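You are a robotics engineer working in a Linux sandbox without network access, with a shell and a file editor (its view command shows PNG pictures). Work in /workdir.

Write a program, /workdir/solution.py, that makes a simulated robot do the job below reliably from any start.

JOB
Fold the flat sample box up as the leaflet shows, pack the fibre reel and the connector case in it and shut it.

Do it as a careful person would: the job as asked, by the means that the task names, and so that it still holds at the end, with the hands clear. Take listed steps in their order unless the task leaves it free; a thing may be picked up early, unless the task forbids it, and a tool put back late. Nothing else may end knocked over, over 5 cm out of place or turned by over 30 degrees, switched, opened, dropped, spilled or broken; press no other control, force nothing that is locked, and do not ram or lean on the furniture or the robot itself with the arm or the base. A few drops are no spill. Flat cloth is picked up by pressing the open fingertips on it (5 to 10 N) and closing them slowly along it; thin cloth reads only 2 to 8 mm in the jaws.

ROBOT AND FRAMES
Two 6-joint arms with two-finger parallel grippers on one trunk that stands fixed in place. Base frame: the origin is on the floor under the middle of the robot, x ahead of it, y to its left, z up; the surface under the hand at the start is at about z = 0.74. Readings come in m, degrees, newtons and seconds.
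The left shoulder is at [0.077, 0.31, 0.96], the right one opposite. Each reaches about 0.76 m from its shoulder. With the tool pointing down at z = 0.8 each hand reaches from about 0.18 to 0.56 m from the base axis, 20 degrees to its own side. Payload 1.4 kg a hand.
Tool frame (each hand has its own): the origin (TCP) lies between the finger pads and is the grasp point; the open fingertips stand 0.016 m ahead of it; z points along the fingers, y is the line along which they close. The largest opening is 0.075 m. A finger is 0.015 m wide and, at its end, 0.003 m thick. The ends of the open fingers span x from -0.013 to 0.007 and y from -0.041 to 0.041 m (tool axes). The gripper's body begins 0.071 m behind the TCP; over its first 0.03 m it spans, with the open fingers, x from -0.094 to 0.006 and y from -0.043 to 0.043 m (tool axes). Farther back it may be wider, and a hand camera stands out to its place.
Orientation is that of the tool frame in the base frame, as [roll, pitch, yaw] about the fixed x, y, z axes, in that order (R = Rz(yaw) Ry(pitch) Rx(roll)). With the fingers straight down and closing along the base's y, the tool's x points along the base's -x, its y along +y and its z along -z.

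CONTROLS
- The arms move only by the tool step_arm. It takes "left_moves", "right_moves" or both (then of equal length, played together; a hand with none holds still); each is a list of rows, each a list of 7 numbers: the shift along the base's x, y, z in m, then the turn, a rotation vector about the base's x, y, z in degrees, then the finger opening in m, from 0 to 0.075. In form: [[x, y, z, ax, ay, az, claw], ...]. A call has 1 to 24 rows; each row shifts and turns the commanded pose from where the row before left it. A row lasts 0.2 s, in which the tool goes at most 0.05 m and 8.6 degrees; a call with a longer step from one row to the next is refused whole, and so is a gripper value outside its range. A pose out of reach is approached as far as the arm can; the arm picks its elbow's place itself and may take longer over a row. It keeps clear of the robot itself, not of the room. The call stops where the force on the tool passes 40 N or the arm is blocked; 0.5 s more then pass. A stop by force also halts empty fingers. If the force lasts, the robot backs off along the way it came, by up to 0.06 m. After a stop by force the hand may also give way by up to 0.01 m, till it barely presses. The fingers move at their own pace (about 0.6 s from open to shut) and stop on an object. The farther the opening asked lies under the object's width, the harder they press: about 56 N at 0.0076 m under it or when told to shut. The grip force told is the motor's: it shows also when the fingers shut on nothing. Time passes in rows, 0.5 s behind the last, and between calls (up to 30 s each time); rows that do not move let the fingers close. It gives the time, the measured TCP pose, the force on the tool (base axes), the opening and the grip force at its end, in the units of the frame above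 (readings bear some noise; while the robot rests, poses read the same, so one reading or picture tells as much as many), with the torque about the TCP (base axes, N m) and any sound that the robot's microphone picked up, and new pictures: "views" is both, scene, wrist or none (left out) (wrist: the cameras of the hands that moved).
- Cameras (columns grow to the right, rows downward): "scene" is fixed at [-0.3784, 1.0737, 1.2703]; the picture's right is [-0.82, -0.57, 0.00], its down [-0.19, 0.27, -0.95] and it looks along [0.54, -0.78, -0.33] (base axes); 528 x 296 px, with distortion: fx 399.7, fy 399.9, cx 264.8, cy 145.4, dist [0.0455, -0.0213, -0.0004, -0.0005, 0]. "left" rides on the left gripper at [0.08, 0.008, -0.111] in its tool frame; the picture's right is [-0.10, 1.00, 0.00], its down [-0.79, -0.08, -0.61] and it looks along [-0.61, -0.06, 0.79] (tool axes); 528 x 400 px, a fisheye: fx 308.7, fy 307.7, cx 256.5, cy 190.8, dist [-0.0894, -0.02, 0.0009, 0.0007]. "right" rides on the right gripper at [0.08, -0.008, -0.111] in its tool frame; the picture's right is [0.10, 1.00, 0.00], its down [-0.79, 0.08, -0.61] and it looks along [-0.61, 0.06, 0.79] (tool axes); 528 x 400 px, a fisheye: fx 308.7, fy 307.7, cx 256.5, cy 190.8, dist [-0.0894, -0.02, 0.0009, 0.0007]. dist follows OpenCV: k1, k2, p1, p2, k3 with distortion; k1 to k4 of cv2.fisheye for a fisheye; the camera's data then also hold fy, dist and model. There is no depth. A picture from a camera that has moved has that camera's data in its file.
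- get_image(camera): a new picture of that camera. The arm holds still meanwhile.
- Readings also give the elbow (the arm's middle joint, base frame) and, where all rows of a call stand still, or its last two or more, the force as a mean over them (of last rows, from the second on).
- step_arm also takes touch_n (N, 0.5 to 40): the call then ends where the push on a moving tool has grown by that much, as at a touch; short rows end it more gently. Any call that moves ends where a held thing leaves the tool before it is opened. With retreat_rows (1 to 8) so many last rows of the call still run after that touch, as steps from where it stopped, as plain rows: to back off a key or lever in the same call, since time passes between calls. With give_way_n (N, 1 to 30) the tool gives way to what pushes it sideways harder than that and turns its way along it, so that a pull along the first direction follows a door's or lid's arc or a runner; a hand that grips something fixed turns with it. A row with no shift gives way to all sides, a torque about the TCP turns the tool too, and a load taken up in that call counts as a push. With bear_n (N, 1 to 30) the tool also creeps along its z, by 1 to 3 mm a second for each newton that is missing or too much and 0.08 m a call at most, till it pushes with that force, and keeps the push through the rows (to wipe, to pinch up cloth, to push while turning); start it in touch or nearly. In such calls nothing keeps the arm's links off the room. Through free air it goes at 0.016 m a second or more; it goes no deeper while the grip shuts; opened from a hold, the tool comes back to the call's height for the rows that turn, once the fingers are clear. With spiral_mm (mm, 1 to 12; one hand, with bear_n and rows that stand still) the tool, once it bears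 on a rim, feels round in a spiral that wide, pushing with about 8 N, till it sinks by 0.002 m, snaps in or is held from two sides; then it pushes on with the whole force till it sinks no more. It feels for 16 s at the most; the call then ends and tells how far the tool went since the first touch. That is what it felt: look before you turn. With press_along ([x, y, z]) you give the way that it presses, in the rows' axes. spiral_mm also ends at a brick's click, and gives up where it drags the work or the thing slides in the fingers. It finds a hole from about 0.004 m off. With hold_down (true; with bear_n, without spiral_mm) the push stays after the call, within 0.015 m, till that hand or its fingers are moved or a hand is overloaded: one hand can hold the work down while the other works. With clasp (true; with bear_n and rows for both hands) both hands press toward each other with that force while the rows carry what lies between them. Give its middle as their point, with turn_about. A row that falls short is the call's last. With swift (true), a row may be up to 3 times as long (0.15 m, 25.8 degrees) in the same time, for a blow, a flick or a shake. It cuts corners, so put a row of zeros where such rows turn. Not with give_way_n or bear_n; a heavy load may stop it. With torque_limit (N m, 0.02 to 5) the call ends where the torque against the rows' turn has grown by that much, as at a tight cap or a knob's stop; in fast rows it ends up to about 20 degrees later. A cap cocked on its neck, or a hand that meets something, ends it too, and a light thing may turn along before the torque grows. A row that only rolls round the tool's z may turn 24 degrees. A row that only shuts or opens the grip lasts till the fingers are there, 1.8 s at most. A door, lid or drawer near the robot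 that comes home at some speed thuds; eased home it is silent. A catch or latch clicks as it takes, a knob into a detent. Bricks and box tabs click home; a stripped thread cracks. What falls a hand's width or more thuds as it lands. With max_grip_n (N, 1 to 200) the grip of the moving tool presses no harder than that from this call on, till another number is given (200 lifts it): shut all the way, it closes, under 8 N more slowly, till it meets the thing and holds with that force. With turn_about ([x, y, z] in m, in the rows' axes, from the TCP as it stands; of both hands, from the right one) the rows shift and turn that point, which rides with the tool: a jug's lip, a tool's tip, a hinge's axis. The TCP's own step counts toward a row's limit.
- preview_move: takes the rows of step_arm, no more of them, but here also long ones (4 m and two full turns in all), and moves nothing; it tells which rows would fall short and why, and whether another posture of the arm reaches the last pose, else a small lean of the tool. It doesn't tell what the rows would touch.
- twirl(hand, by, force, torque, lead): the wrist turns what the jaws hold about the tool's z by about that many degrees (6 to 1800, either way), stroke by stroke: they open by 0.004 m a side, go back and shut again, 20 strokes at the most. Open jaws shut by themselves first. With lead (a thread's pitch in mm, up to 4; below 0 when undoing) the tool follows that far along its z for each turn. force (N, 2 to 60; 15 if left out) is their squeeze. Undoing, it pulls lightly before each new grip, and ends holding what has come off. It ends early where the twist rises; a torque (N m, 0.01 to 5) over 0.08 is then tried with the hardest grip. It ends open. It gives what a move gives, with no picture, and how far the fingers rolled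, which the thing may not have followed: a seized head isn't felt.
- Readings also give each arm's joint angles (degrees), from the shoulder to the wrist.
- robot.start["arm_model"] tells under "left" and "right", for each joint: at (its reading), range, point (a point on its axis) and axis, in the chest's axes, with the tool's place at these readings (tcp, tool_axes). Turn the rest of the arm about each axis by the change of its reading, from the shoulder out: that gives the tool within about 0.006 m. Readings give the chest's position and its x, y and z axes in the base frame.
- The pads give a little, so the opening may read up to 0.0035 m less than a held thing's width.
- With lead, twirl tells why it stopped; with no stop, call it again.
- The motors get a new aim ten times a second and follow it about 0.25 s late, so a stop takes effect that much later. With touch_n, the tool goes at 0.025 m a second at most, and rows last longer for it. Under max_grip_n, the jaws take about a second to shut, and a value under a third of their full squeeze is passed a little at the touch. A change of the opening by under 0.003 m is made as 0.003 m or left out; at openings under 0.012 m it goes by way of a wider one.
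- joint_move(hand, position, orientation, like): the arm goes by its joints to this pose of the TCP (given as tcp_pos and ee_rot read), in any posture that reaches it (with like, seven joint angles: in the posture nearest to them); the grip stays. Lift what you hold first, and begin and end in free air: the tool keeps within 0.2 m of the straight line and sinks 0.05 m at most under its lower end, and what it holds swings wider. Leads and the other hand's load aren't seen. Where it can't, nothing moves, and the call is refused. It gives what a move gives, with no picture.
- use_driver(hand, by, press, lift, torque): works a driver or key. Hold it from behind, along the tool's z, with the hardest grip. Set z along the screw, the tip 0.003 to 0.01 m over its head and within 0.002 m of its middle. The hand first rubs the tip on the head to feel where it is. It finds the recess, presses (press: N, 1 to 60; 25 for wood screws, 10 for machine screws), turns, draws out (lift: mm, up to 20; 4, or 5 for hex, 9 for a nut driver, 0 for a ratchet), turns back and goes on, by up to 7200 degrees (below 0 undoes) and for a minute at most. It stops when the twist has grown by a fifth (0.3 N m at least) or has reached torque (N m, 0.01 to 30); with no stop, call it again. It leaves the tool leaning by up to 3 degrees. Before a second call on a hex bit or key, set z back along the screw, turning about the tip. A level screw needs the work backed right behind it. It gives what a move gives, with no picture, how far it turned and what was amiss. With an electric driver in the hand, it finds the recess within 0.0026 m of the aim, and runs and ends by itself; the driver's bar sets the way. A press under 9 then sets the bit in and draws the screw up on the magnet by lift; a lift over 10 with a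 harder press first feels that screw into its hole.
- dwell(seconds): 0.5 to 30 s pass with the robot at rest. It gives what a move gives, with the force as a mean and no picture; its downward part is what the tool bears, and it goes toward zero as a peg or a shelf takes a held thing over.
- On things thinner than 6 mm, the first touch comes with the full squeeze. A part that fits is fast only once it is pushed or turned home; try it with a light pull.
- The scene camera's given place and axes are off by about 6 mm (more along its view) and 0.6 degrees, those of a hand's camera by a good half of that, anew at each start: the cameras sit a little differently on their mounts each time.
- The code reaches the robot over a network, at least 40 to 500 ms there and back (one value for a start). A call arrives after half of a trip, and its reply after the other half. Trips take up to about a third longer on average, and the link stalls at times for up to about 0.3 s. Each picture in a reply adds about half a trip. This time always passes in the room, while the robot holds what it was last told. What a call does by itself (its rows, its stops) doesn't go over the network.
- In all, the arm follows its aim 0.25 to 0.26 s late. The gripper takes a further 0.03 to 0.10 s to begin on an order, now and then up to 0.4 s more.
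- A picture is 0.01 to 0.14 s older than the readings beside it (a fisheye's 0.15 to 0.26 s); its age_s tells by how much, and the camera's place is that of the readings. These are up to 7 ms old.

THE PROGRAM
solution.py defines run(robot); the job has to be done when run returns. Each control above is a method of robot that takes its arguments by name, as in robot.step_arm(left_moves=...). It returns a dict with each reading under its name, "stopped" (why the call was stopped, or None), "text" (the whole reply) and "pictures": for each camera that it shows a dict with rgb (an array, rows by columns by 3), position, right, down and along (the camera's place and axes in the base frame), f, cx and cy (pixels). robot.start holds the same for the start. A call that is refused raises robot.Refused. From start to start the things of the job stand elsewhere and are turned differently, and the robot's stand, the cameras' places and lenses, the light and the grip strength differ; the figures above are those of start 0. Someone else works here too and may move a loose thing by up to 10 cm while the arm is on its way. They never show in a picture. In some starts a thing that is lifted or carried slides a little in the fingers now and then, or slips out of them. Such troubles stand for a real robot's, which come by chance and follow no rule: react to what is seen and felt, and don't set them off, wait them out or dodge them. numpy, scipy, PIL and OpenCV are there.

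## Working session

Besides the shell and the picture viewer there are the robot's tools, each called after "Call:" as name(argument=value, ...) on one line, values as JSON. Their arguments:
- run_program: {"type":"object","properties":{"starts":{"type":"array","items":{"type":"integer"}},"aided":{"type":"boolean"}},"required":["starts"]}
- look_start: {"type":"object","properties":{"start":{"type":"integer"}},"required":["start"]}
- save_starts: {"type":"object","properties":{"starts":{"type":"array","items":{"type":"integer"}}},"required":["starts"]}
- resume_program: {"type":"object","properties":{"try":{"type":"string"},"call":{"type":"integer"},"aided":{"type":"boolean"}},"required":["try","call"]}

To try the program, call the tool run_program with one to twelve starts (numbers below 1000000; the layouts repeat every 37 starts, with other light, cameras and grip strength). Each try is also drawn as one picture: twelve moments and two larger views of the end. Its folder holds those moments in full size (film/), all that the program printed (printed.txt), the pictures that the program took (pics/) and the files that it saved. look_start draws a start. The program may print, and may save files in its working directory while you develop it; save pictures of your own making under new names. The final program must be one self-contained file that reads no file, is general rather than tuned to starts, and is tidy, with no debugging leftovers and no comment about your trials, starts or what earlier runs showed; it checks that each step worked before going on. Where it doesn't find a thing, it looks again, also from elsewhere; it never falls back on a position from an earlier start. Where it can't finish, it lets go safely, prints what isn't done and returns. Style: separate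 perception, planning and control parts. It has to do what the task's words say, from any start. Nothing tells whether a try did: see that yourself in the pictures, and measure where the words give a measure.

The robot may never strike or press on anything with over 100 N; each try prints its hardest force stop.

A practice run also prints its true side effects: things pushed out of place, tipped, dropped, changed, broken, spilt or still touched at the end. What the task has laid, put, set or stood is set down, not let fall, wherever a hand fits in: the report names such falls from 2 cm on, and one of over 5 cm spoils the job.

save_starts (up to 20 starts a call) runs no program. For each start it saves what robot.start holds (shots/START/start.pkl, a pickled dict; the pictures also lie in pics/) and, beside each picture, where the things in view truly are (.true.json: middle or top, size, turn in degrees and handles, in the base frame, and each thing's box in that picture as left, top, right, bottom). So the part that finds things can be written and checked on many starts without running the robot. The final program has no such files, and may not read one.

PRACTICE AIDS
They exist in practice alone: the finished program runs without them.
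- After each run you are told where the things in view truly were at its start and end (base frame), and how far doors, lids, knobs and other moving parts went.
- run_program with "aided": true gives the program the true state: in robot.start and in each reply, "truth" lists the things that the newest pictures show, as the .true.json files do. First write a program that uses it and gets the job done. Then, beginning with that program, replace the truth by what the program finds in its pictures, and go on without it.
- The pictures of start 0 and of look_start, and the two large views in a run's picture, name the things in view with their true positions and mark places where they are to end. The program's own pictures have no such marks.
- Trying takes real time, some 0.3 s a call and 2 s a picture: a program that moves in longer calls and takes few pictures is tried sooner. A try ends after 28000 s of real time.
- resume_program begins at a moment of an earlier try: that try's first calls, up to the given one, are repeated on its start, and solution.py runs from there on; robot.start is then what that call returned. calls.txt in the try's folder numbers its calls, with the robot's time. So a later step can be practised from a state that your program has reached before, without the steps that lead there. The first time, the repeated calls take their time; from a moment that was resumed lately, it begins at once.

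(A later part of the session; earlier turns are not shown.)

```bash
cd /workdir; ls; wc -l src/*.py
```

```text
build.py
dev
final
final.py
old
pics
runs
shots
solution.py
src
start0
summ.py
   117 src/00_head.py
   114 src/10_arm.py
    57 src/15_hull.py
   162 src/20_box.py
   315 src/30_see.py
   257 src/35_track.py
    38 src/40_cal.py
   272 src/50_ctl.py
   260 src/60_plan.py
   507 src/62_ways.py
   334 src/64_steps.py
   446 src/70_act.py
   143 src/75_look.py
   282 src/80_job.py
  3304 total
```

```bash
cd /workdir; cat src/70_act.py
```

```text
# ---------------------------------------------------------------------------
# Control: the moves of the job
# ---------------------------------------------------------------------------

class Worker:
    """Carries out what the planner has chosen."""

    def __init__(self, rig, planner):
        self.rig, self.planner = rig, planner
        self.hold = self.busy = None

    def go(self, hand, goal):
        """Through free air to a goal. The other hand makes way if it has to, and takes up its hold again."""
        rig, hold = self.rig, self.hold
        end = rig.joints(hand, goal.pose)
        width = rig.servos[hand].width if goal.width is None else goal.width
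        for attempt in range(3):
            way, lack = self.planner.route(hand, end, width)
            if (attempt or lack > (0.015 if self.hold else 0.006)) and self.retire(other(hand)):
                way, lack = self.planner.route(hand, end, width)
            if lack < 0.025 and rig.play({hand: rig.swing(hand, way, width)}):
                rig.servos[hand].learn()
                if hold:
                    with self.staying(hand):
                        self.press(hold)
                return
        raise Trouble(f"the {hand} hand has no free way")

    @contextmanager
    def staying(self, hand):
        """Meanwhile this hand does not make way."""
        before, self.busy = self.busy, hand
        try:
            yield
        finally:
            self.busy = before

    def rests(self, hand):
        return norm(self.rig.aim(hand)[:3, 3] - rest_pose(hand)[:3, 3]) < 0.02

    def retire(self, hand):
        """Send a hand to its place of rest; tells whether it went."""
        if hand == self.busy or self.rests(hand):
            return False
        if self.hold and self.hold.hand == hand:
            self.let_go()
        free = not (self.busy or self.hold)
        for _ in range(3):
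            if not self.rests(hand):
                way, lack = self.planner.route(hand, self.rig.joints(hand, rest_pose(hand)), self.rig.servos[hand].width)
                with self.staying(hand):
                    if lack > 0.012 and free and self.retire(other(hand)):
                        continue
                self.rig.play({hand: self.rig.swing(hand, way, self.rig.servos[hand].width)})
        return True

    def make_way(self, option, poses=(), slack=0.0):
        """Send the other hand off if it stands where an option is to be carried out, or where the box is to go."""
        reach, beside = self.planner.reach(option.hand, option.keys()), self.planner.parked(other(option.hand))
        gaps = [self.planner.box.at(pose).gap(beside.balls) - 0.02 for pose in poses]
        if min(gaps + [1 if reach.balls is None else reach.leeway_to(beside)]) < 0.012 - slack:
            self.retire(other(option.hand))

    def press(self, hold):
        if hold is self.hold:
            return
        self.let_go()
        self.make_way(hold)
        self.go(hold.hand, hold.goal(0.04 if hold.sprung.any() else 0.06, sprung=1))
        self.rig.move(hold.hand, hold.goal(0.012, sprung=1))
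        self.rig.settle(hold.hand, 0.004, 1)
        self.rig.move(hold.hand, hold.goal(sprung=1), hold.goal(), hold.pressing())
        self.hold = hold

    def let_go(self):
        if self.hold:
            hold, self.hold = self.hold, None
            hold.spot = np.r_[apply(self.rig.tool(hold.hand), hold.corner)[:2], hold.spot[2]]
            if hold.sprung.any():
                self.rig.move(hold.hand, hold.goal(), hold.goal(0.003, sprung=1), step=0.004)
                self.rig.move(hold.hand, hold.goal(0.04, sprung=1), step=0.012)
            else:
                self.rig.move(hold.hand, hold.goal(), hold.goal(self.headroom(hold.hand, hold.goal().pose, 0.065)), step=0.012)

    def follow(self, hand, goals, met=0.7, **options):
        """One goal a row, while the holding hand meets a share of the force."""
        tracks = {hand: goals}
        if self.hold:
            tracks[self.hold.hand] = [self.hold.pressing(met * goal.wrench[:3]) for goal in goals]
        return self.both(tracks, **options)

    def both(self, tracks, **options):
        """One goal a row for each hand."""
        return self.rig.play({hand: [(self.rig.joints(hand, goal.pose), goal.width, goal.wrench) for goal in track]
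                              for hand, track in tracks.items()}, **options)

    def drive(self, stroke, rest, start, end, stride, tolerance=2.5):
        """Push a panel that rests at one angle to another, a stride at a time; the push grows while the panel
        lags. Returns the angle that it reached."""
        rig, hand, reached, share, drift = self.rig, stroke.hand, start, stroke.FIRST, 0.0
        plane = stroke.crease[:3, :3:2]
        for _ in range(int(max(end - start, 0) / stride + 2 * stroke.UTMOST)):
            aim = min(reached + stride, end)
            rows = int(np.radians(abs(aim - reached)) * stroke.length / 0.005) + 2
            inward = np.clip(stroke.STEER * drift, -2, 3)
            self.follow(hand, [stroke.pushing(angle, share * crease_strain(angle, rest)).plus(-inward * plane @ stroke.axes(angle)[0])
                               for angle in np.linspace(reached, aim, rows + 1)[1:]])
            reached, miss = stroke.progress(rig.tool(hand), aim)
            drift = (stroke.tip_of(rig.tool(hand)) - stroke.tip_of(stroke.pushing(reached).pose)) @ stroke.axes(reached)[0]
            self.note("drive", aim, reached, 1000 * drift, 10 * share)
            if reached > end - tolerance or miss > 0.016:
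                break
            lag = norm(stroke.pushing(aim).pose[:3, 3] - stroke.pushing(reached).pose[:3, 3]) * np.sign(aim - reached)
            onward = plane @ stroke.axes(reached)[1]
            missing = 0.7 * lag * stiffness(hand, rig.servos[hand].q, onward)
            share = np.clip(share + np.clip(missing / stroke.moment * stroke.length, -0.3, 0.35), 0.3,
                            np.interp(reached, (110, 140), (Stroke.UTMOST, stroke.UTMOST)))
        return reached

    def relax(self, stroke, rest, reached):
        """Go back along a stroke, so that the panel springs back gently."""
        rest = max(rest, springs_back(reached))
        back = rest - 0.008 / np.radians(stroke.length)
        rows = int(np.radians(abs(reached - back)) * stroke.length / 0.007) + 3
        self.follow(stroke.hand, [stroke.pushing(angle, 0.7 * crease_strain(angle, rest))
                                  for angle in np.linspace(reached, back, rows + 1)[1:]])

    def headroom(self, hand, pose, height):
        """How much of a height a hand can rise from a pose, within its reach and clear of the other arm."""
        beside, width = self.planner.parked(other(hand)), self.rig.servos[hand].width
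        joints = [self.rig.model(hand).joints(frame(share * height * UP) @ pose) for share in np.linspace(0, 1, 6)]
        leeways = [self.planner.standing(hand, q, width).leeway_to(beside) if joint_room(q) > 0.5 else -1 for q in joints]
        return height * np.cumprod(np.array(leeways[1:]) > min(0.004, max(leeways[0], -0.02) - 0.001)).mean()

    def rise(self, hand, height=0.06):
        """Go straight up, as far as there is room."""
        pose = self.rig.aim(hand)
        self.rig.move(hand, Goal(frame(self.headroom(hand, pose, height) * UP) @ pose), step=0.012)

    def above(self, goal, height):
        return Goal(frame(height * UP) @ goal.pose, goal.width)

    def drag(self, *drags, poses=()):
        """Press with one hand or both, and slide what lies under the fingers."""
        self.let_go()
        self.make_way(drags[0], poses)
        for drag, staying in zip(drags, (None, drags[0].hand)):
            with self.staying(staying):
                self.press(drag)
            self.hold = None
        rows = int(max(norm(np.diff(drag.path, axis=0), axis=1).sum() for drag in drags) / 0.006) + 2
        self.both({drag.hand: [drag.sliding(share) for share in np.r_[np.linspace(0, 1, rows), 1, 1]] for drag in drags})
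        for self.hold in drags:
            self.let_go()

    def carry(self, carry):
        """Take the box by a wall and lead it along some poses. Returns the pose at which it was let go."""
        rig, hand, first, last = self.rig, carry.hand, carry.poses[0], carry.poses[-1]
        self.let_go()
        self.make_way(carry, carry.poses)
        self.go(hand, carry.goal(first, 0.05, carry.opening))
        for height in (0.031, 0):
            rig.move(hand, carry.goal(first, height, carry.opening))
            rig.settle(hand)
        thickness, reached = rig.grasp(hand, 20), first
        self.note("wall", 10000 * thickness)
        if thickness > 0.001:
            if rig.move(hand, *[carry.goal(pose, 0.003) for pose in carry.poses], carry.goal(last), degrees=2.5, carrying=True):
                rig.settle(hand, 0.002, 1)
            reached = min(carry.poses, key=lambda pose: norm(to_vector(inv(carry.goal(pose).pose) @ rig.tool(hand))))
        rig.grip(hand, Carry.OPENING)
        self.rise(hand, 0.055)
        return reached

    def prise(self, stroke):
        """Lift a flat panel by its edge. Returns the angle that it reached.

        The tips land beside the edge and push toward it while they are slowly relieved. So only the
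        wrist yields, and they are still on the table when they meet the edge."""
        rig, hand, grip = self.rig, stroke.hand, stroke.GRIP
        beside = stroke.tip(0) - (0.007, 0)
        self.go(hand, stroke.goal(beside + (-0.003, 0.05)))
        rig.move(hand, stroke.goal(beside + (-0.001, 0.011)))
        rig.settle(hand, 0.003)
        rig.move(hand, stroke.goal(beside), stroke.goal(beside - (0, 0.001), (0, -4)), step=0.003)
        landed = stroke.tip_of(rig.tool(hand))
        self.follow(hand, [stroke.goal(beside - (0, 0.001), (share * grip, -4)) for share in (0.4, 0.7, 1)]
                    + [stroke.goal(beside + (0, 0.0006 * row - 0.001), (grip, 0.6 * row - 4)) for row in range(6)], 0.4)
        shift = np.array([stroke.tip_of(rig.tool(hand))[0], landed[1] + 0.001]) - stroke.tip(0)
        self.note("land", 1000 * (landed - stroke.tip(0)), 1000 * (stroke.tip_of(rig.tool(hand)) - stroke.tip(0)))
        best, level = 0, shift * (1, 0)
        for angles in np.array_split(np.r_[0.3, 0.8, 1.5, np.linspace(2.5, stroke.TOP, 17)], 3):
            self.follow(hand, [stroke.goal(level + stroke.tip(angle), stroke.force(angle, grip, 0.82 * min(1, angle / 13)))
                               for angle in angles], 0.4)
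            x, z = stroke.tip_of(rig.tool(hand)) - shift - stroke.offset()
            self.note("prise", angles[-1], np.degrees(np.arctan2(z, -x)), 1000 * (np.hypot(x, z) - stroke.length))
            if abs(np.hypot(x, z) - stroke.length) > 0.015:
                break
            best = np.degrees(np.arctan2(z, -x))
        rest = springs_back(best)
        self.follow(hand, [stroke.goal(level + stroke.tip(angle), stroke.force(angle, grip * share, 0.6 * share))
                           for angle, share in zip(np.linspace(angles[-1], rest, 11)[1:], np.linspace(0.9, 0.3, 10))], 0.4)
        rig.move(hand, stroke.goal(level + stroke.tip(rest) + (-0.006, 0.001)),
                 stroke.goal(level + stroke.tip(rest) + (-0.018, 0.025)))
        return best

    def lift(self, stroke):
        """Get the fingers under the lid's edge and bend the lid so far that it stays well off the table."""
        rig, hand = self.rig, stroke.hand
        self.go(hand, stroke.goal(stroke.low(-0.025) + (0, 0.05)))
        rig.move(hand, stroke.goal(stroke.low(-0.016) + (0, 0.011)), stroke.goal(stroke.low(0.007) + (0, 0.009)))
        rig.settle(hand, 0.003)
        rig.move(hand, stroke.goal(stroke.low() + (0, 0.001)), stroke.anchored(), step=0.004)
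        self.relax(stroke, 0, self.drive(stroke, 0, stroke.start(), stroke.TOP, 20))
        clear = np.maximum(stroke.tip_of(rig.aim(hand)) - (0.022, 0), (-1, stroke.low()[1] + 0.008))
        rig.move(hand, stroke.goal(clear), stroke.goal(clear + (-0.008, 0.035)))

    def pinch(self, stroke, hold):
        """Take a panel by its edge and turn it up. While the jaws shut, the hand rises ahead of them."""
        rig, hand = self.rig, stroke.hand
        self.make_way(stroke)
        self.go(hand, self.above(stroke.fork(stroke.SHORT), 0.04))
        rig.settle(hand, 0.005, 1)
        rig.move(hand, stroke.fork(stroke.SHORT), stroke.fork())
        rig.settle(hand)
        self.note("under")
        rig.move(hand, stroke.forked(stroke.start, 0.002, 0.004), step=0.004, max_grip_n=25)
        self.note("propped")
        goals = [stroke.forked(angle) for angle in np.linspace(stroke.start, stroke.aligned, 9)]
        widths = [goal.width if goal.width > 0.013 else 0.0 for goal in goals]
        self.follow(hand, [Goal(goal.pose, width) for goal, width in zip(goals + 3 * goals[-1:], widths[:1] + widths + [0, 0])])
        thickness = rig.width(hand)
        self.note("pinch", 10000 * thickness)
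        if thickness > 0.001:
            self.let_go()
            with self.staying(hand):
                self.make_way(stroke, slack=0.012)
            rig.move(hand, stroke.turned(0), step=0.005, degrees=2)
            if hold:
                with self.staying(hand):
                    self.press(hold)
            rig.move(hand, *[stroke.turned(share) for share in np.linspace(0, 1, 6)], degrees=4)
            self.note("pinch", 10000 * rig.width(hand))
            rig.move(hand, *[stroke.turned(share) for share in np.linspace(1, 0.3, 5)], degrees=5)
        rig.grip(hand, 0.03)
        rig.move(hand, Goal(rig.aim(hand) @ frame((0, 0, -0.04))), step=0.012)

    def note(self, *what):
        pass

    def sweep(self, stroke, start, end, seconds):
        """Lay a panel that stands ajar over to the angle `end`."""
        rig, hand = self.rig, stroke.hand
        low = -CARD / 2 + stroke.ahead((0, -1)) + 0.003
        under = np.maximum(stroke.tip(start - 3), (-1, low))
        self.go(hand, stroke.goal((under[0] - 0.016, stroke.length + 0.025)))
        rig.move(hand, stroke.goal(under - (0.013, 0)))
        rig.settle(hand)
        rig.move(hand, stroke.goal(under), step=0.004)
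        self.crease(stroke, start, start - 3, end, 17, seconds)
        self.rise(hand, 0.045)

    def crease(self, stroke, rest, start, end, stride, seconds):
        """Bend a panel to the angle `end`, keep it there a while and let it spring back."""
        reached = self.drive(stroke, rest, start, end, stride)
        if seconds:
            self.rig.robot.dwell(seconds=seconds)
        self.relax(stroke, rest, reached)

    def tuck(self, stroke, start, end, seconds):
        """Lead an ear from its angle round to the angle `end`."""
        rig, hand = self.rig, stroke.hand
        self.go(hand, self.above(stroke.ready(start), 0.055))
        rig.move(hand, stroke.ready(start), stroke.pushing(start - 14, 0))
        rig.settle(hand)
        self.crease(stroke, start, start - 14, end, 45, seconds)
        self.rise(hand, 0.055)

    def roll(self, stroke, box):
        """Raise the front wall, roll the inner wall over the ears and squeeze it home. Returns how many clicks were heard."""
        rig, hand, curled = self.rig, stroke.hand, box.curled()
        reached = start = 195 if curled else box.angle("front") + 0.5 * box.angle("rim")
        ready = stroke.pushing(start, 0)
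        outside = 0.006 + WALL * np.cos(np.radians(box.angle("front"))) if curled else 0.014
        ready.pose = frame(-outside * stroke.crease[:3, 0]) @ ready.pose
        self.go(hand, self.above(ready, 0.05))
        rig.move(hand, ready)
        rig.settle(hand)
        rig.move(hand, stroke.pushing(start, float(curled)), step=0.005)
        if not curled:
            reached = self.drive(stroke, start, self.drive(stroke, start, start, 95, 32, 8), 185, 24, 5)
        self.follow(hand, [stroke.pushing(angle) for angle in np.r_[np.arange(reached, 208, 4), 208]], max_grip_n=15)
        rig.clicks = 0
        for attempt in range(4):
            if attempt % 2 == 0 and not rig.clicks:
                self.squeeze_home(stroke)
            rig.move(hand, stroke.astride(0.014, 0.016, (0, 3)), stroke.astride(0.014, 0.016), step=0.004)
            self.follow(hand, [stroke.seating(0)] * 5 + [stroke.seating(tilt) for tilt in np.linspace(0, stroke.SEAT, 8)]
                        + [stroke.seating(stroke.SEAT)] * 2, max_grip_n=22 + 4 * attempt)
            self.note("roll", 1000 * stroke.tip_of(rig.tool(hand)), 10000 * rig.width(hand))
            if rig.clicks > 1 or rig.clicks and attempt > 1:
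                break
            rig.move(hand, stroke.astride(0.014, 0.02, tilt=stroke.SEAT), stroke.astride(0.014, 0.018))
        rig.move(hand, stroke.astride(0.016, 0.026, tilt=stroke.SEAT), stroke.astride(0.03, 0.026),
                 stroke.astride(0.07, 0.026))
        self.note("roll")
        return rig.clicks

    def squeeze_home(self, stroke):
        """Go down to the floor astride the half-rolled wall and squeeze its edge over the slots."""
        rig, hand = self.rig, stroke.hand
        for press in (12, 15, 18):
            top = max(stroke.tip_of(rig.tool(hand))[1], 0.003)
            self.follow(hand, [stroke.astride(0.003 + (top - 0.003) * (1 - share), 0.029 + 0.2 * (top - 0.003) * (1 - share),
                                              (1.5, 5 * (1 - share) - press)) for share in np.r_[np.linspace(0, 1, 8), 1]])
            self.note("roll", 1000 * stroke.tip_of(rig.tool(hand)), 10000 * rig.width(hand))
            if stroke.tip_of(rig.tool(hand))[1] < 0.007:
                break
        self.follow(hand, [stroke.astride(0.002, 0.029, (1, -press)) for press in (8, 4, 1, 0)])
        self.follow(hand, [Goal(stroke.astride(0.003, width).pose, 0.0) for width in (0.024, 0.019, 0.014, *[0.01] * 5)],
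                    max_grip_n=30)
        self.note("roll", 1000 * stroke.tip_of(rig.tool(hand)), 10000 * rig.width(hand))

    def raise_back(self, stroke):
        """Bring the fingertips to the lid's hinge and push the back wall upright."""
        rig, hand = self.rig, stroke.hand
        self.go(hand, Goal(frame(0.04 * UP - 0.02 * stroke.crease[:3, 0]) @ stroke.ready().pose, 0.0))
        rig.move(hand, stroke.ready())
        rig.settle(hand, 0.003)
        if stroke.low:
            rig.move(hand, stroke.lifting(stroke.rest), step=0.005)
            self.follow(hand, [stroke.lifting(angle) for angle in np.r_[np.arange(stroke.rest, stroke.roomy, 3), stroke.roomy]])
            self.note("close", 1000 * (stroke.tip_of(rig.tool(hand)) - stroke.tip_of(rig.aim(hand))))
            self.follow(hand, [stroke.sliding(radius) for radius in np.linspace(LID - stroke.depth, stroke.NEAR, 15)])
            for drag in (1.2, 2, 3):
                short = stroke.tip_of(rig.tool(hand)) - stroke.tip_of(rig.aim(hand))
                self.note("close", 1000 * short)
                if short @ stroke.axes(stroke.roomy)[0] < 0.005:
                    break
                self.follow(hand, [stroke.sliding(stroke.NEAR, drag)] * 3)
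        else:
            rig.move(hand, stroke.pushing(stroke.start, 0), step=0.005)
        return self.drive(stroke, stroke.box.angle("back") - 12, stroke.start, 91, 15)

    def release_back(self, stroke):
        """Let the back wall spring back gently."""
        self.follow(stroke.hand, [stroke.pushing(angle, share) for angle, share in
                                  zip(np.linspace(90, 50, 8), np.linspace(0.7, 0, 8))])
        away = Goal(frame(-0.025 * stroke.crease[:3, 0]) @ stroke.pushing(50).pose)
        self.rig.move(stroke.hand, away, Goal(frame(0.04 * UP - 0.04 * stroke.crease[:3, 0]) @ away.pose))

    def shut(self, stroke, horn, hold, flap):
        """Push the lid over the box, lead its flap in with the other hand and press it home."""
        rig, hand, forward = self.rig, stroke.hand, stroke.crease[:3, 0]
        lid = stroke.start
        if lid < stroke.WAITING:
            self.press(hold)
        touch = stroke.pushing(lid, 0)
        back = -stroke.crease[:3, :3:2] @ stroke.axes(max(lid, 90))[1]
        self.go(hand, Goal(frame(0.03 * UP + 0.04 * back) @ touch.pose, 0.0))
        rig.move(hand, Goal(frame(0.012 * back) @ touch.pose))
        rig.settle(hand)
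        rig.move(hand, touch, step=0.004)
        if lid < stroke.WAITING:
            self.drive(stroke, lid, lid, stroke.WAITING - 1, 22)
            lid = stroke.WAITING
            self.follow(hand, [stroke.pushing(lid, 0.85)] * 2)
        stages, anchor = horn.stages(lid, flap), stroke.tip_of(rig.tool(hand)) - (0, WALL)
        if self.hold:
            self.hold = None
            rig.move(horn.hand, hold.goal(), hold.goal(0.004), step=0.004)
        else:
            self.go(horn.hand, horn.leading(stages[0], (0.04, 0.005)))
        rig.move(horn.hand, horn.leading(stages[0], (0.01, -0.005)), horn.leading(stages[0]), step=0.005)
        rig.settle(horn.hand)
        self.lead_flap(stroke, horn, stages, anchor)
        rig.move(horn.hand, *[Goal(frame(shift) @ rig.aim(horn.hand)) for shift in (0.022 * forward, 0.045 * forward + 0.05 * UP)],
                 step=0.005)
        rig.move(hand, stroke.bearing(181, (3, -15)), step=0.003)
        rig.robot.dwell(seconds=4)
        rig.move(hand, stroke.bearing(181, (0, 0)), self.above(stroke.bearing(181, (0, 0)), 0.012), step=0.003)
        self.rise(hand, 0.05)

    def lead_flap(self, stroke, horn, stages, anchor):
        """Both hands go through the stages together. The hand on the lid tells how far the box has slid."""
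        rig, lead, slid = self.rig, np.zeros(2), np.zeros(2)
        for before, stage in zip(stages, stages[1:]):
            for _ in range(3):
                rows = np.linspace(before, stage, 7)[[1, 2, 3, 4, 5, 6, 6]]
                self.both({stroke.hand: [stroke.bearing(row[0], row[1:3]) for row in rows],
                           horn.hand: [horn.leading(row, slid + lead) for row in rows]})
                x, z = stroke.tip_of(rig.tool(stroke.hand)) - (0, WALL)
                slid[0] = np.clip(x - np.sqrt(max(anchor @ anchor - z * z, 0)), -0.012, 0.012)
                miss = horn.tip_of(rig.tool(horn.hand)) - stage[3:5] - slid
                lead = np.clip(lead - (0.5, 0.6) * np.where(miss < 0, 0.5 * miss, miss), -0.02, 0.015)
                self.note("close", stage[0], 1000 * slid[0], 1000 * miss)
                before = stage
                if miss[0] < 0.005 or not 159 < stage[0] < 165:
                    break

    def transfer(self, move):
        """From above an item, take it, carry it and set it down; tells whether it stayed in the fingers."""
        rig, hand, item = self.rig, move.hand, move.item

        def carried_to(*goals, **pace):
            return (abs(rig.width(hand) - item.size[1]) < 0.005 and rig.move(hand, *goals, carrying=True, **pace)
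                    and abs(rig.width(hand) - item.size[1]) < 0.005)

        rig.move(hand, move.goal(item.pose, OPEN, 0.03))
        rig.settle(hand)
        rig.move(hand, move.goal(item.pose, OPEN))
        rig.settle(hand)
        rig.grasp(hand, 20)
        self.note("grasp", 1000 * rig.width(hand))
        held = carried_to(*[move.goal(pose, 0) for pose in move.way], step=0.012, degrees=4)
        if held:
            rig.settle(hand)
            held = carried_to(move.goal(move.target, 0, 0.008))
        if held:
            rig.settle(hand)
            rig.move(hand, move.goal(move.target, 0, -0.001), step=0.003)
            rig.grip(hand, min(OPEN, move.loose))
            item.pose = move.target
        else:
            self.set_down(hand)
            item.pose = on_table(*rig.tool(hand)[:2, 3], heading(item.pose))
        self.rise(hand, 0.06)
        return held

    def set_down(self, hand):
        """Open a hand; an item that it holds is first lowered until it stands."""
        rig, pose = self.rig, self.rig.aim(hand)
        if rig.servos[hand].width == 0 and rig.width(hand) > 0.018:
            rig.move(hand, Goal(frame(min(0, TABLE_Z + 0.021 - pose[2, 3]) * UP) @ pose), step=0.005)
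        rig.grip(hand, min(OPEN, rig.width(hand) + 0.012))

    def withdraw(self):
        """Let go of everything and bring both hands to rest."""
        self.let_go()
        for hand in sorted(HANDS, key=lambda hand: -self.rig.tool(hand)[2, 3]):
            if not self.rests(hand):
                self.set_down(hand)
                self.rise(hand)
        for hand in 2 * HANDS:
            self.retire(hand)
```

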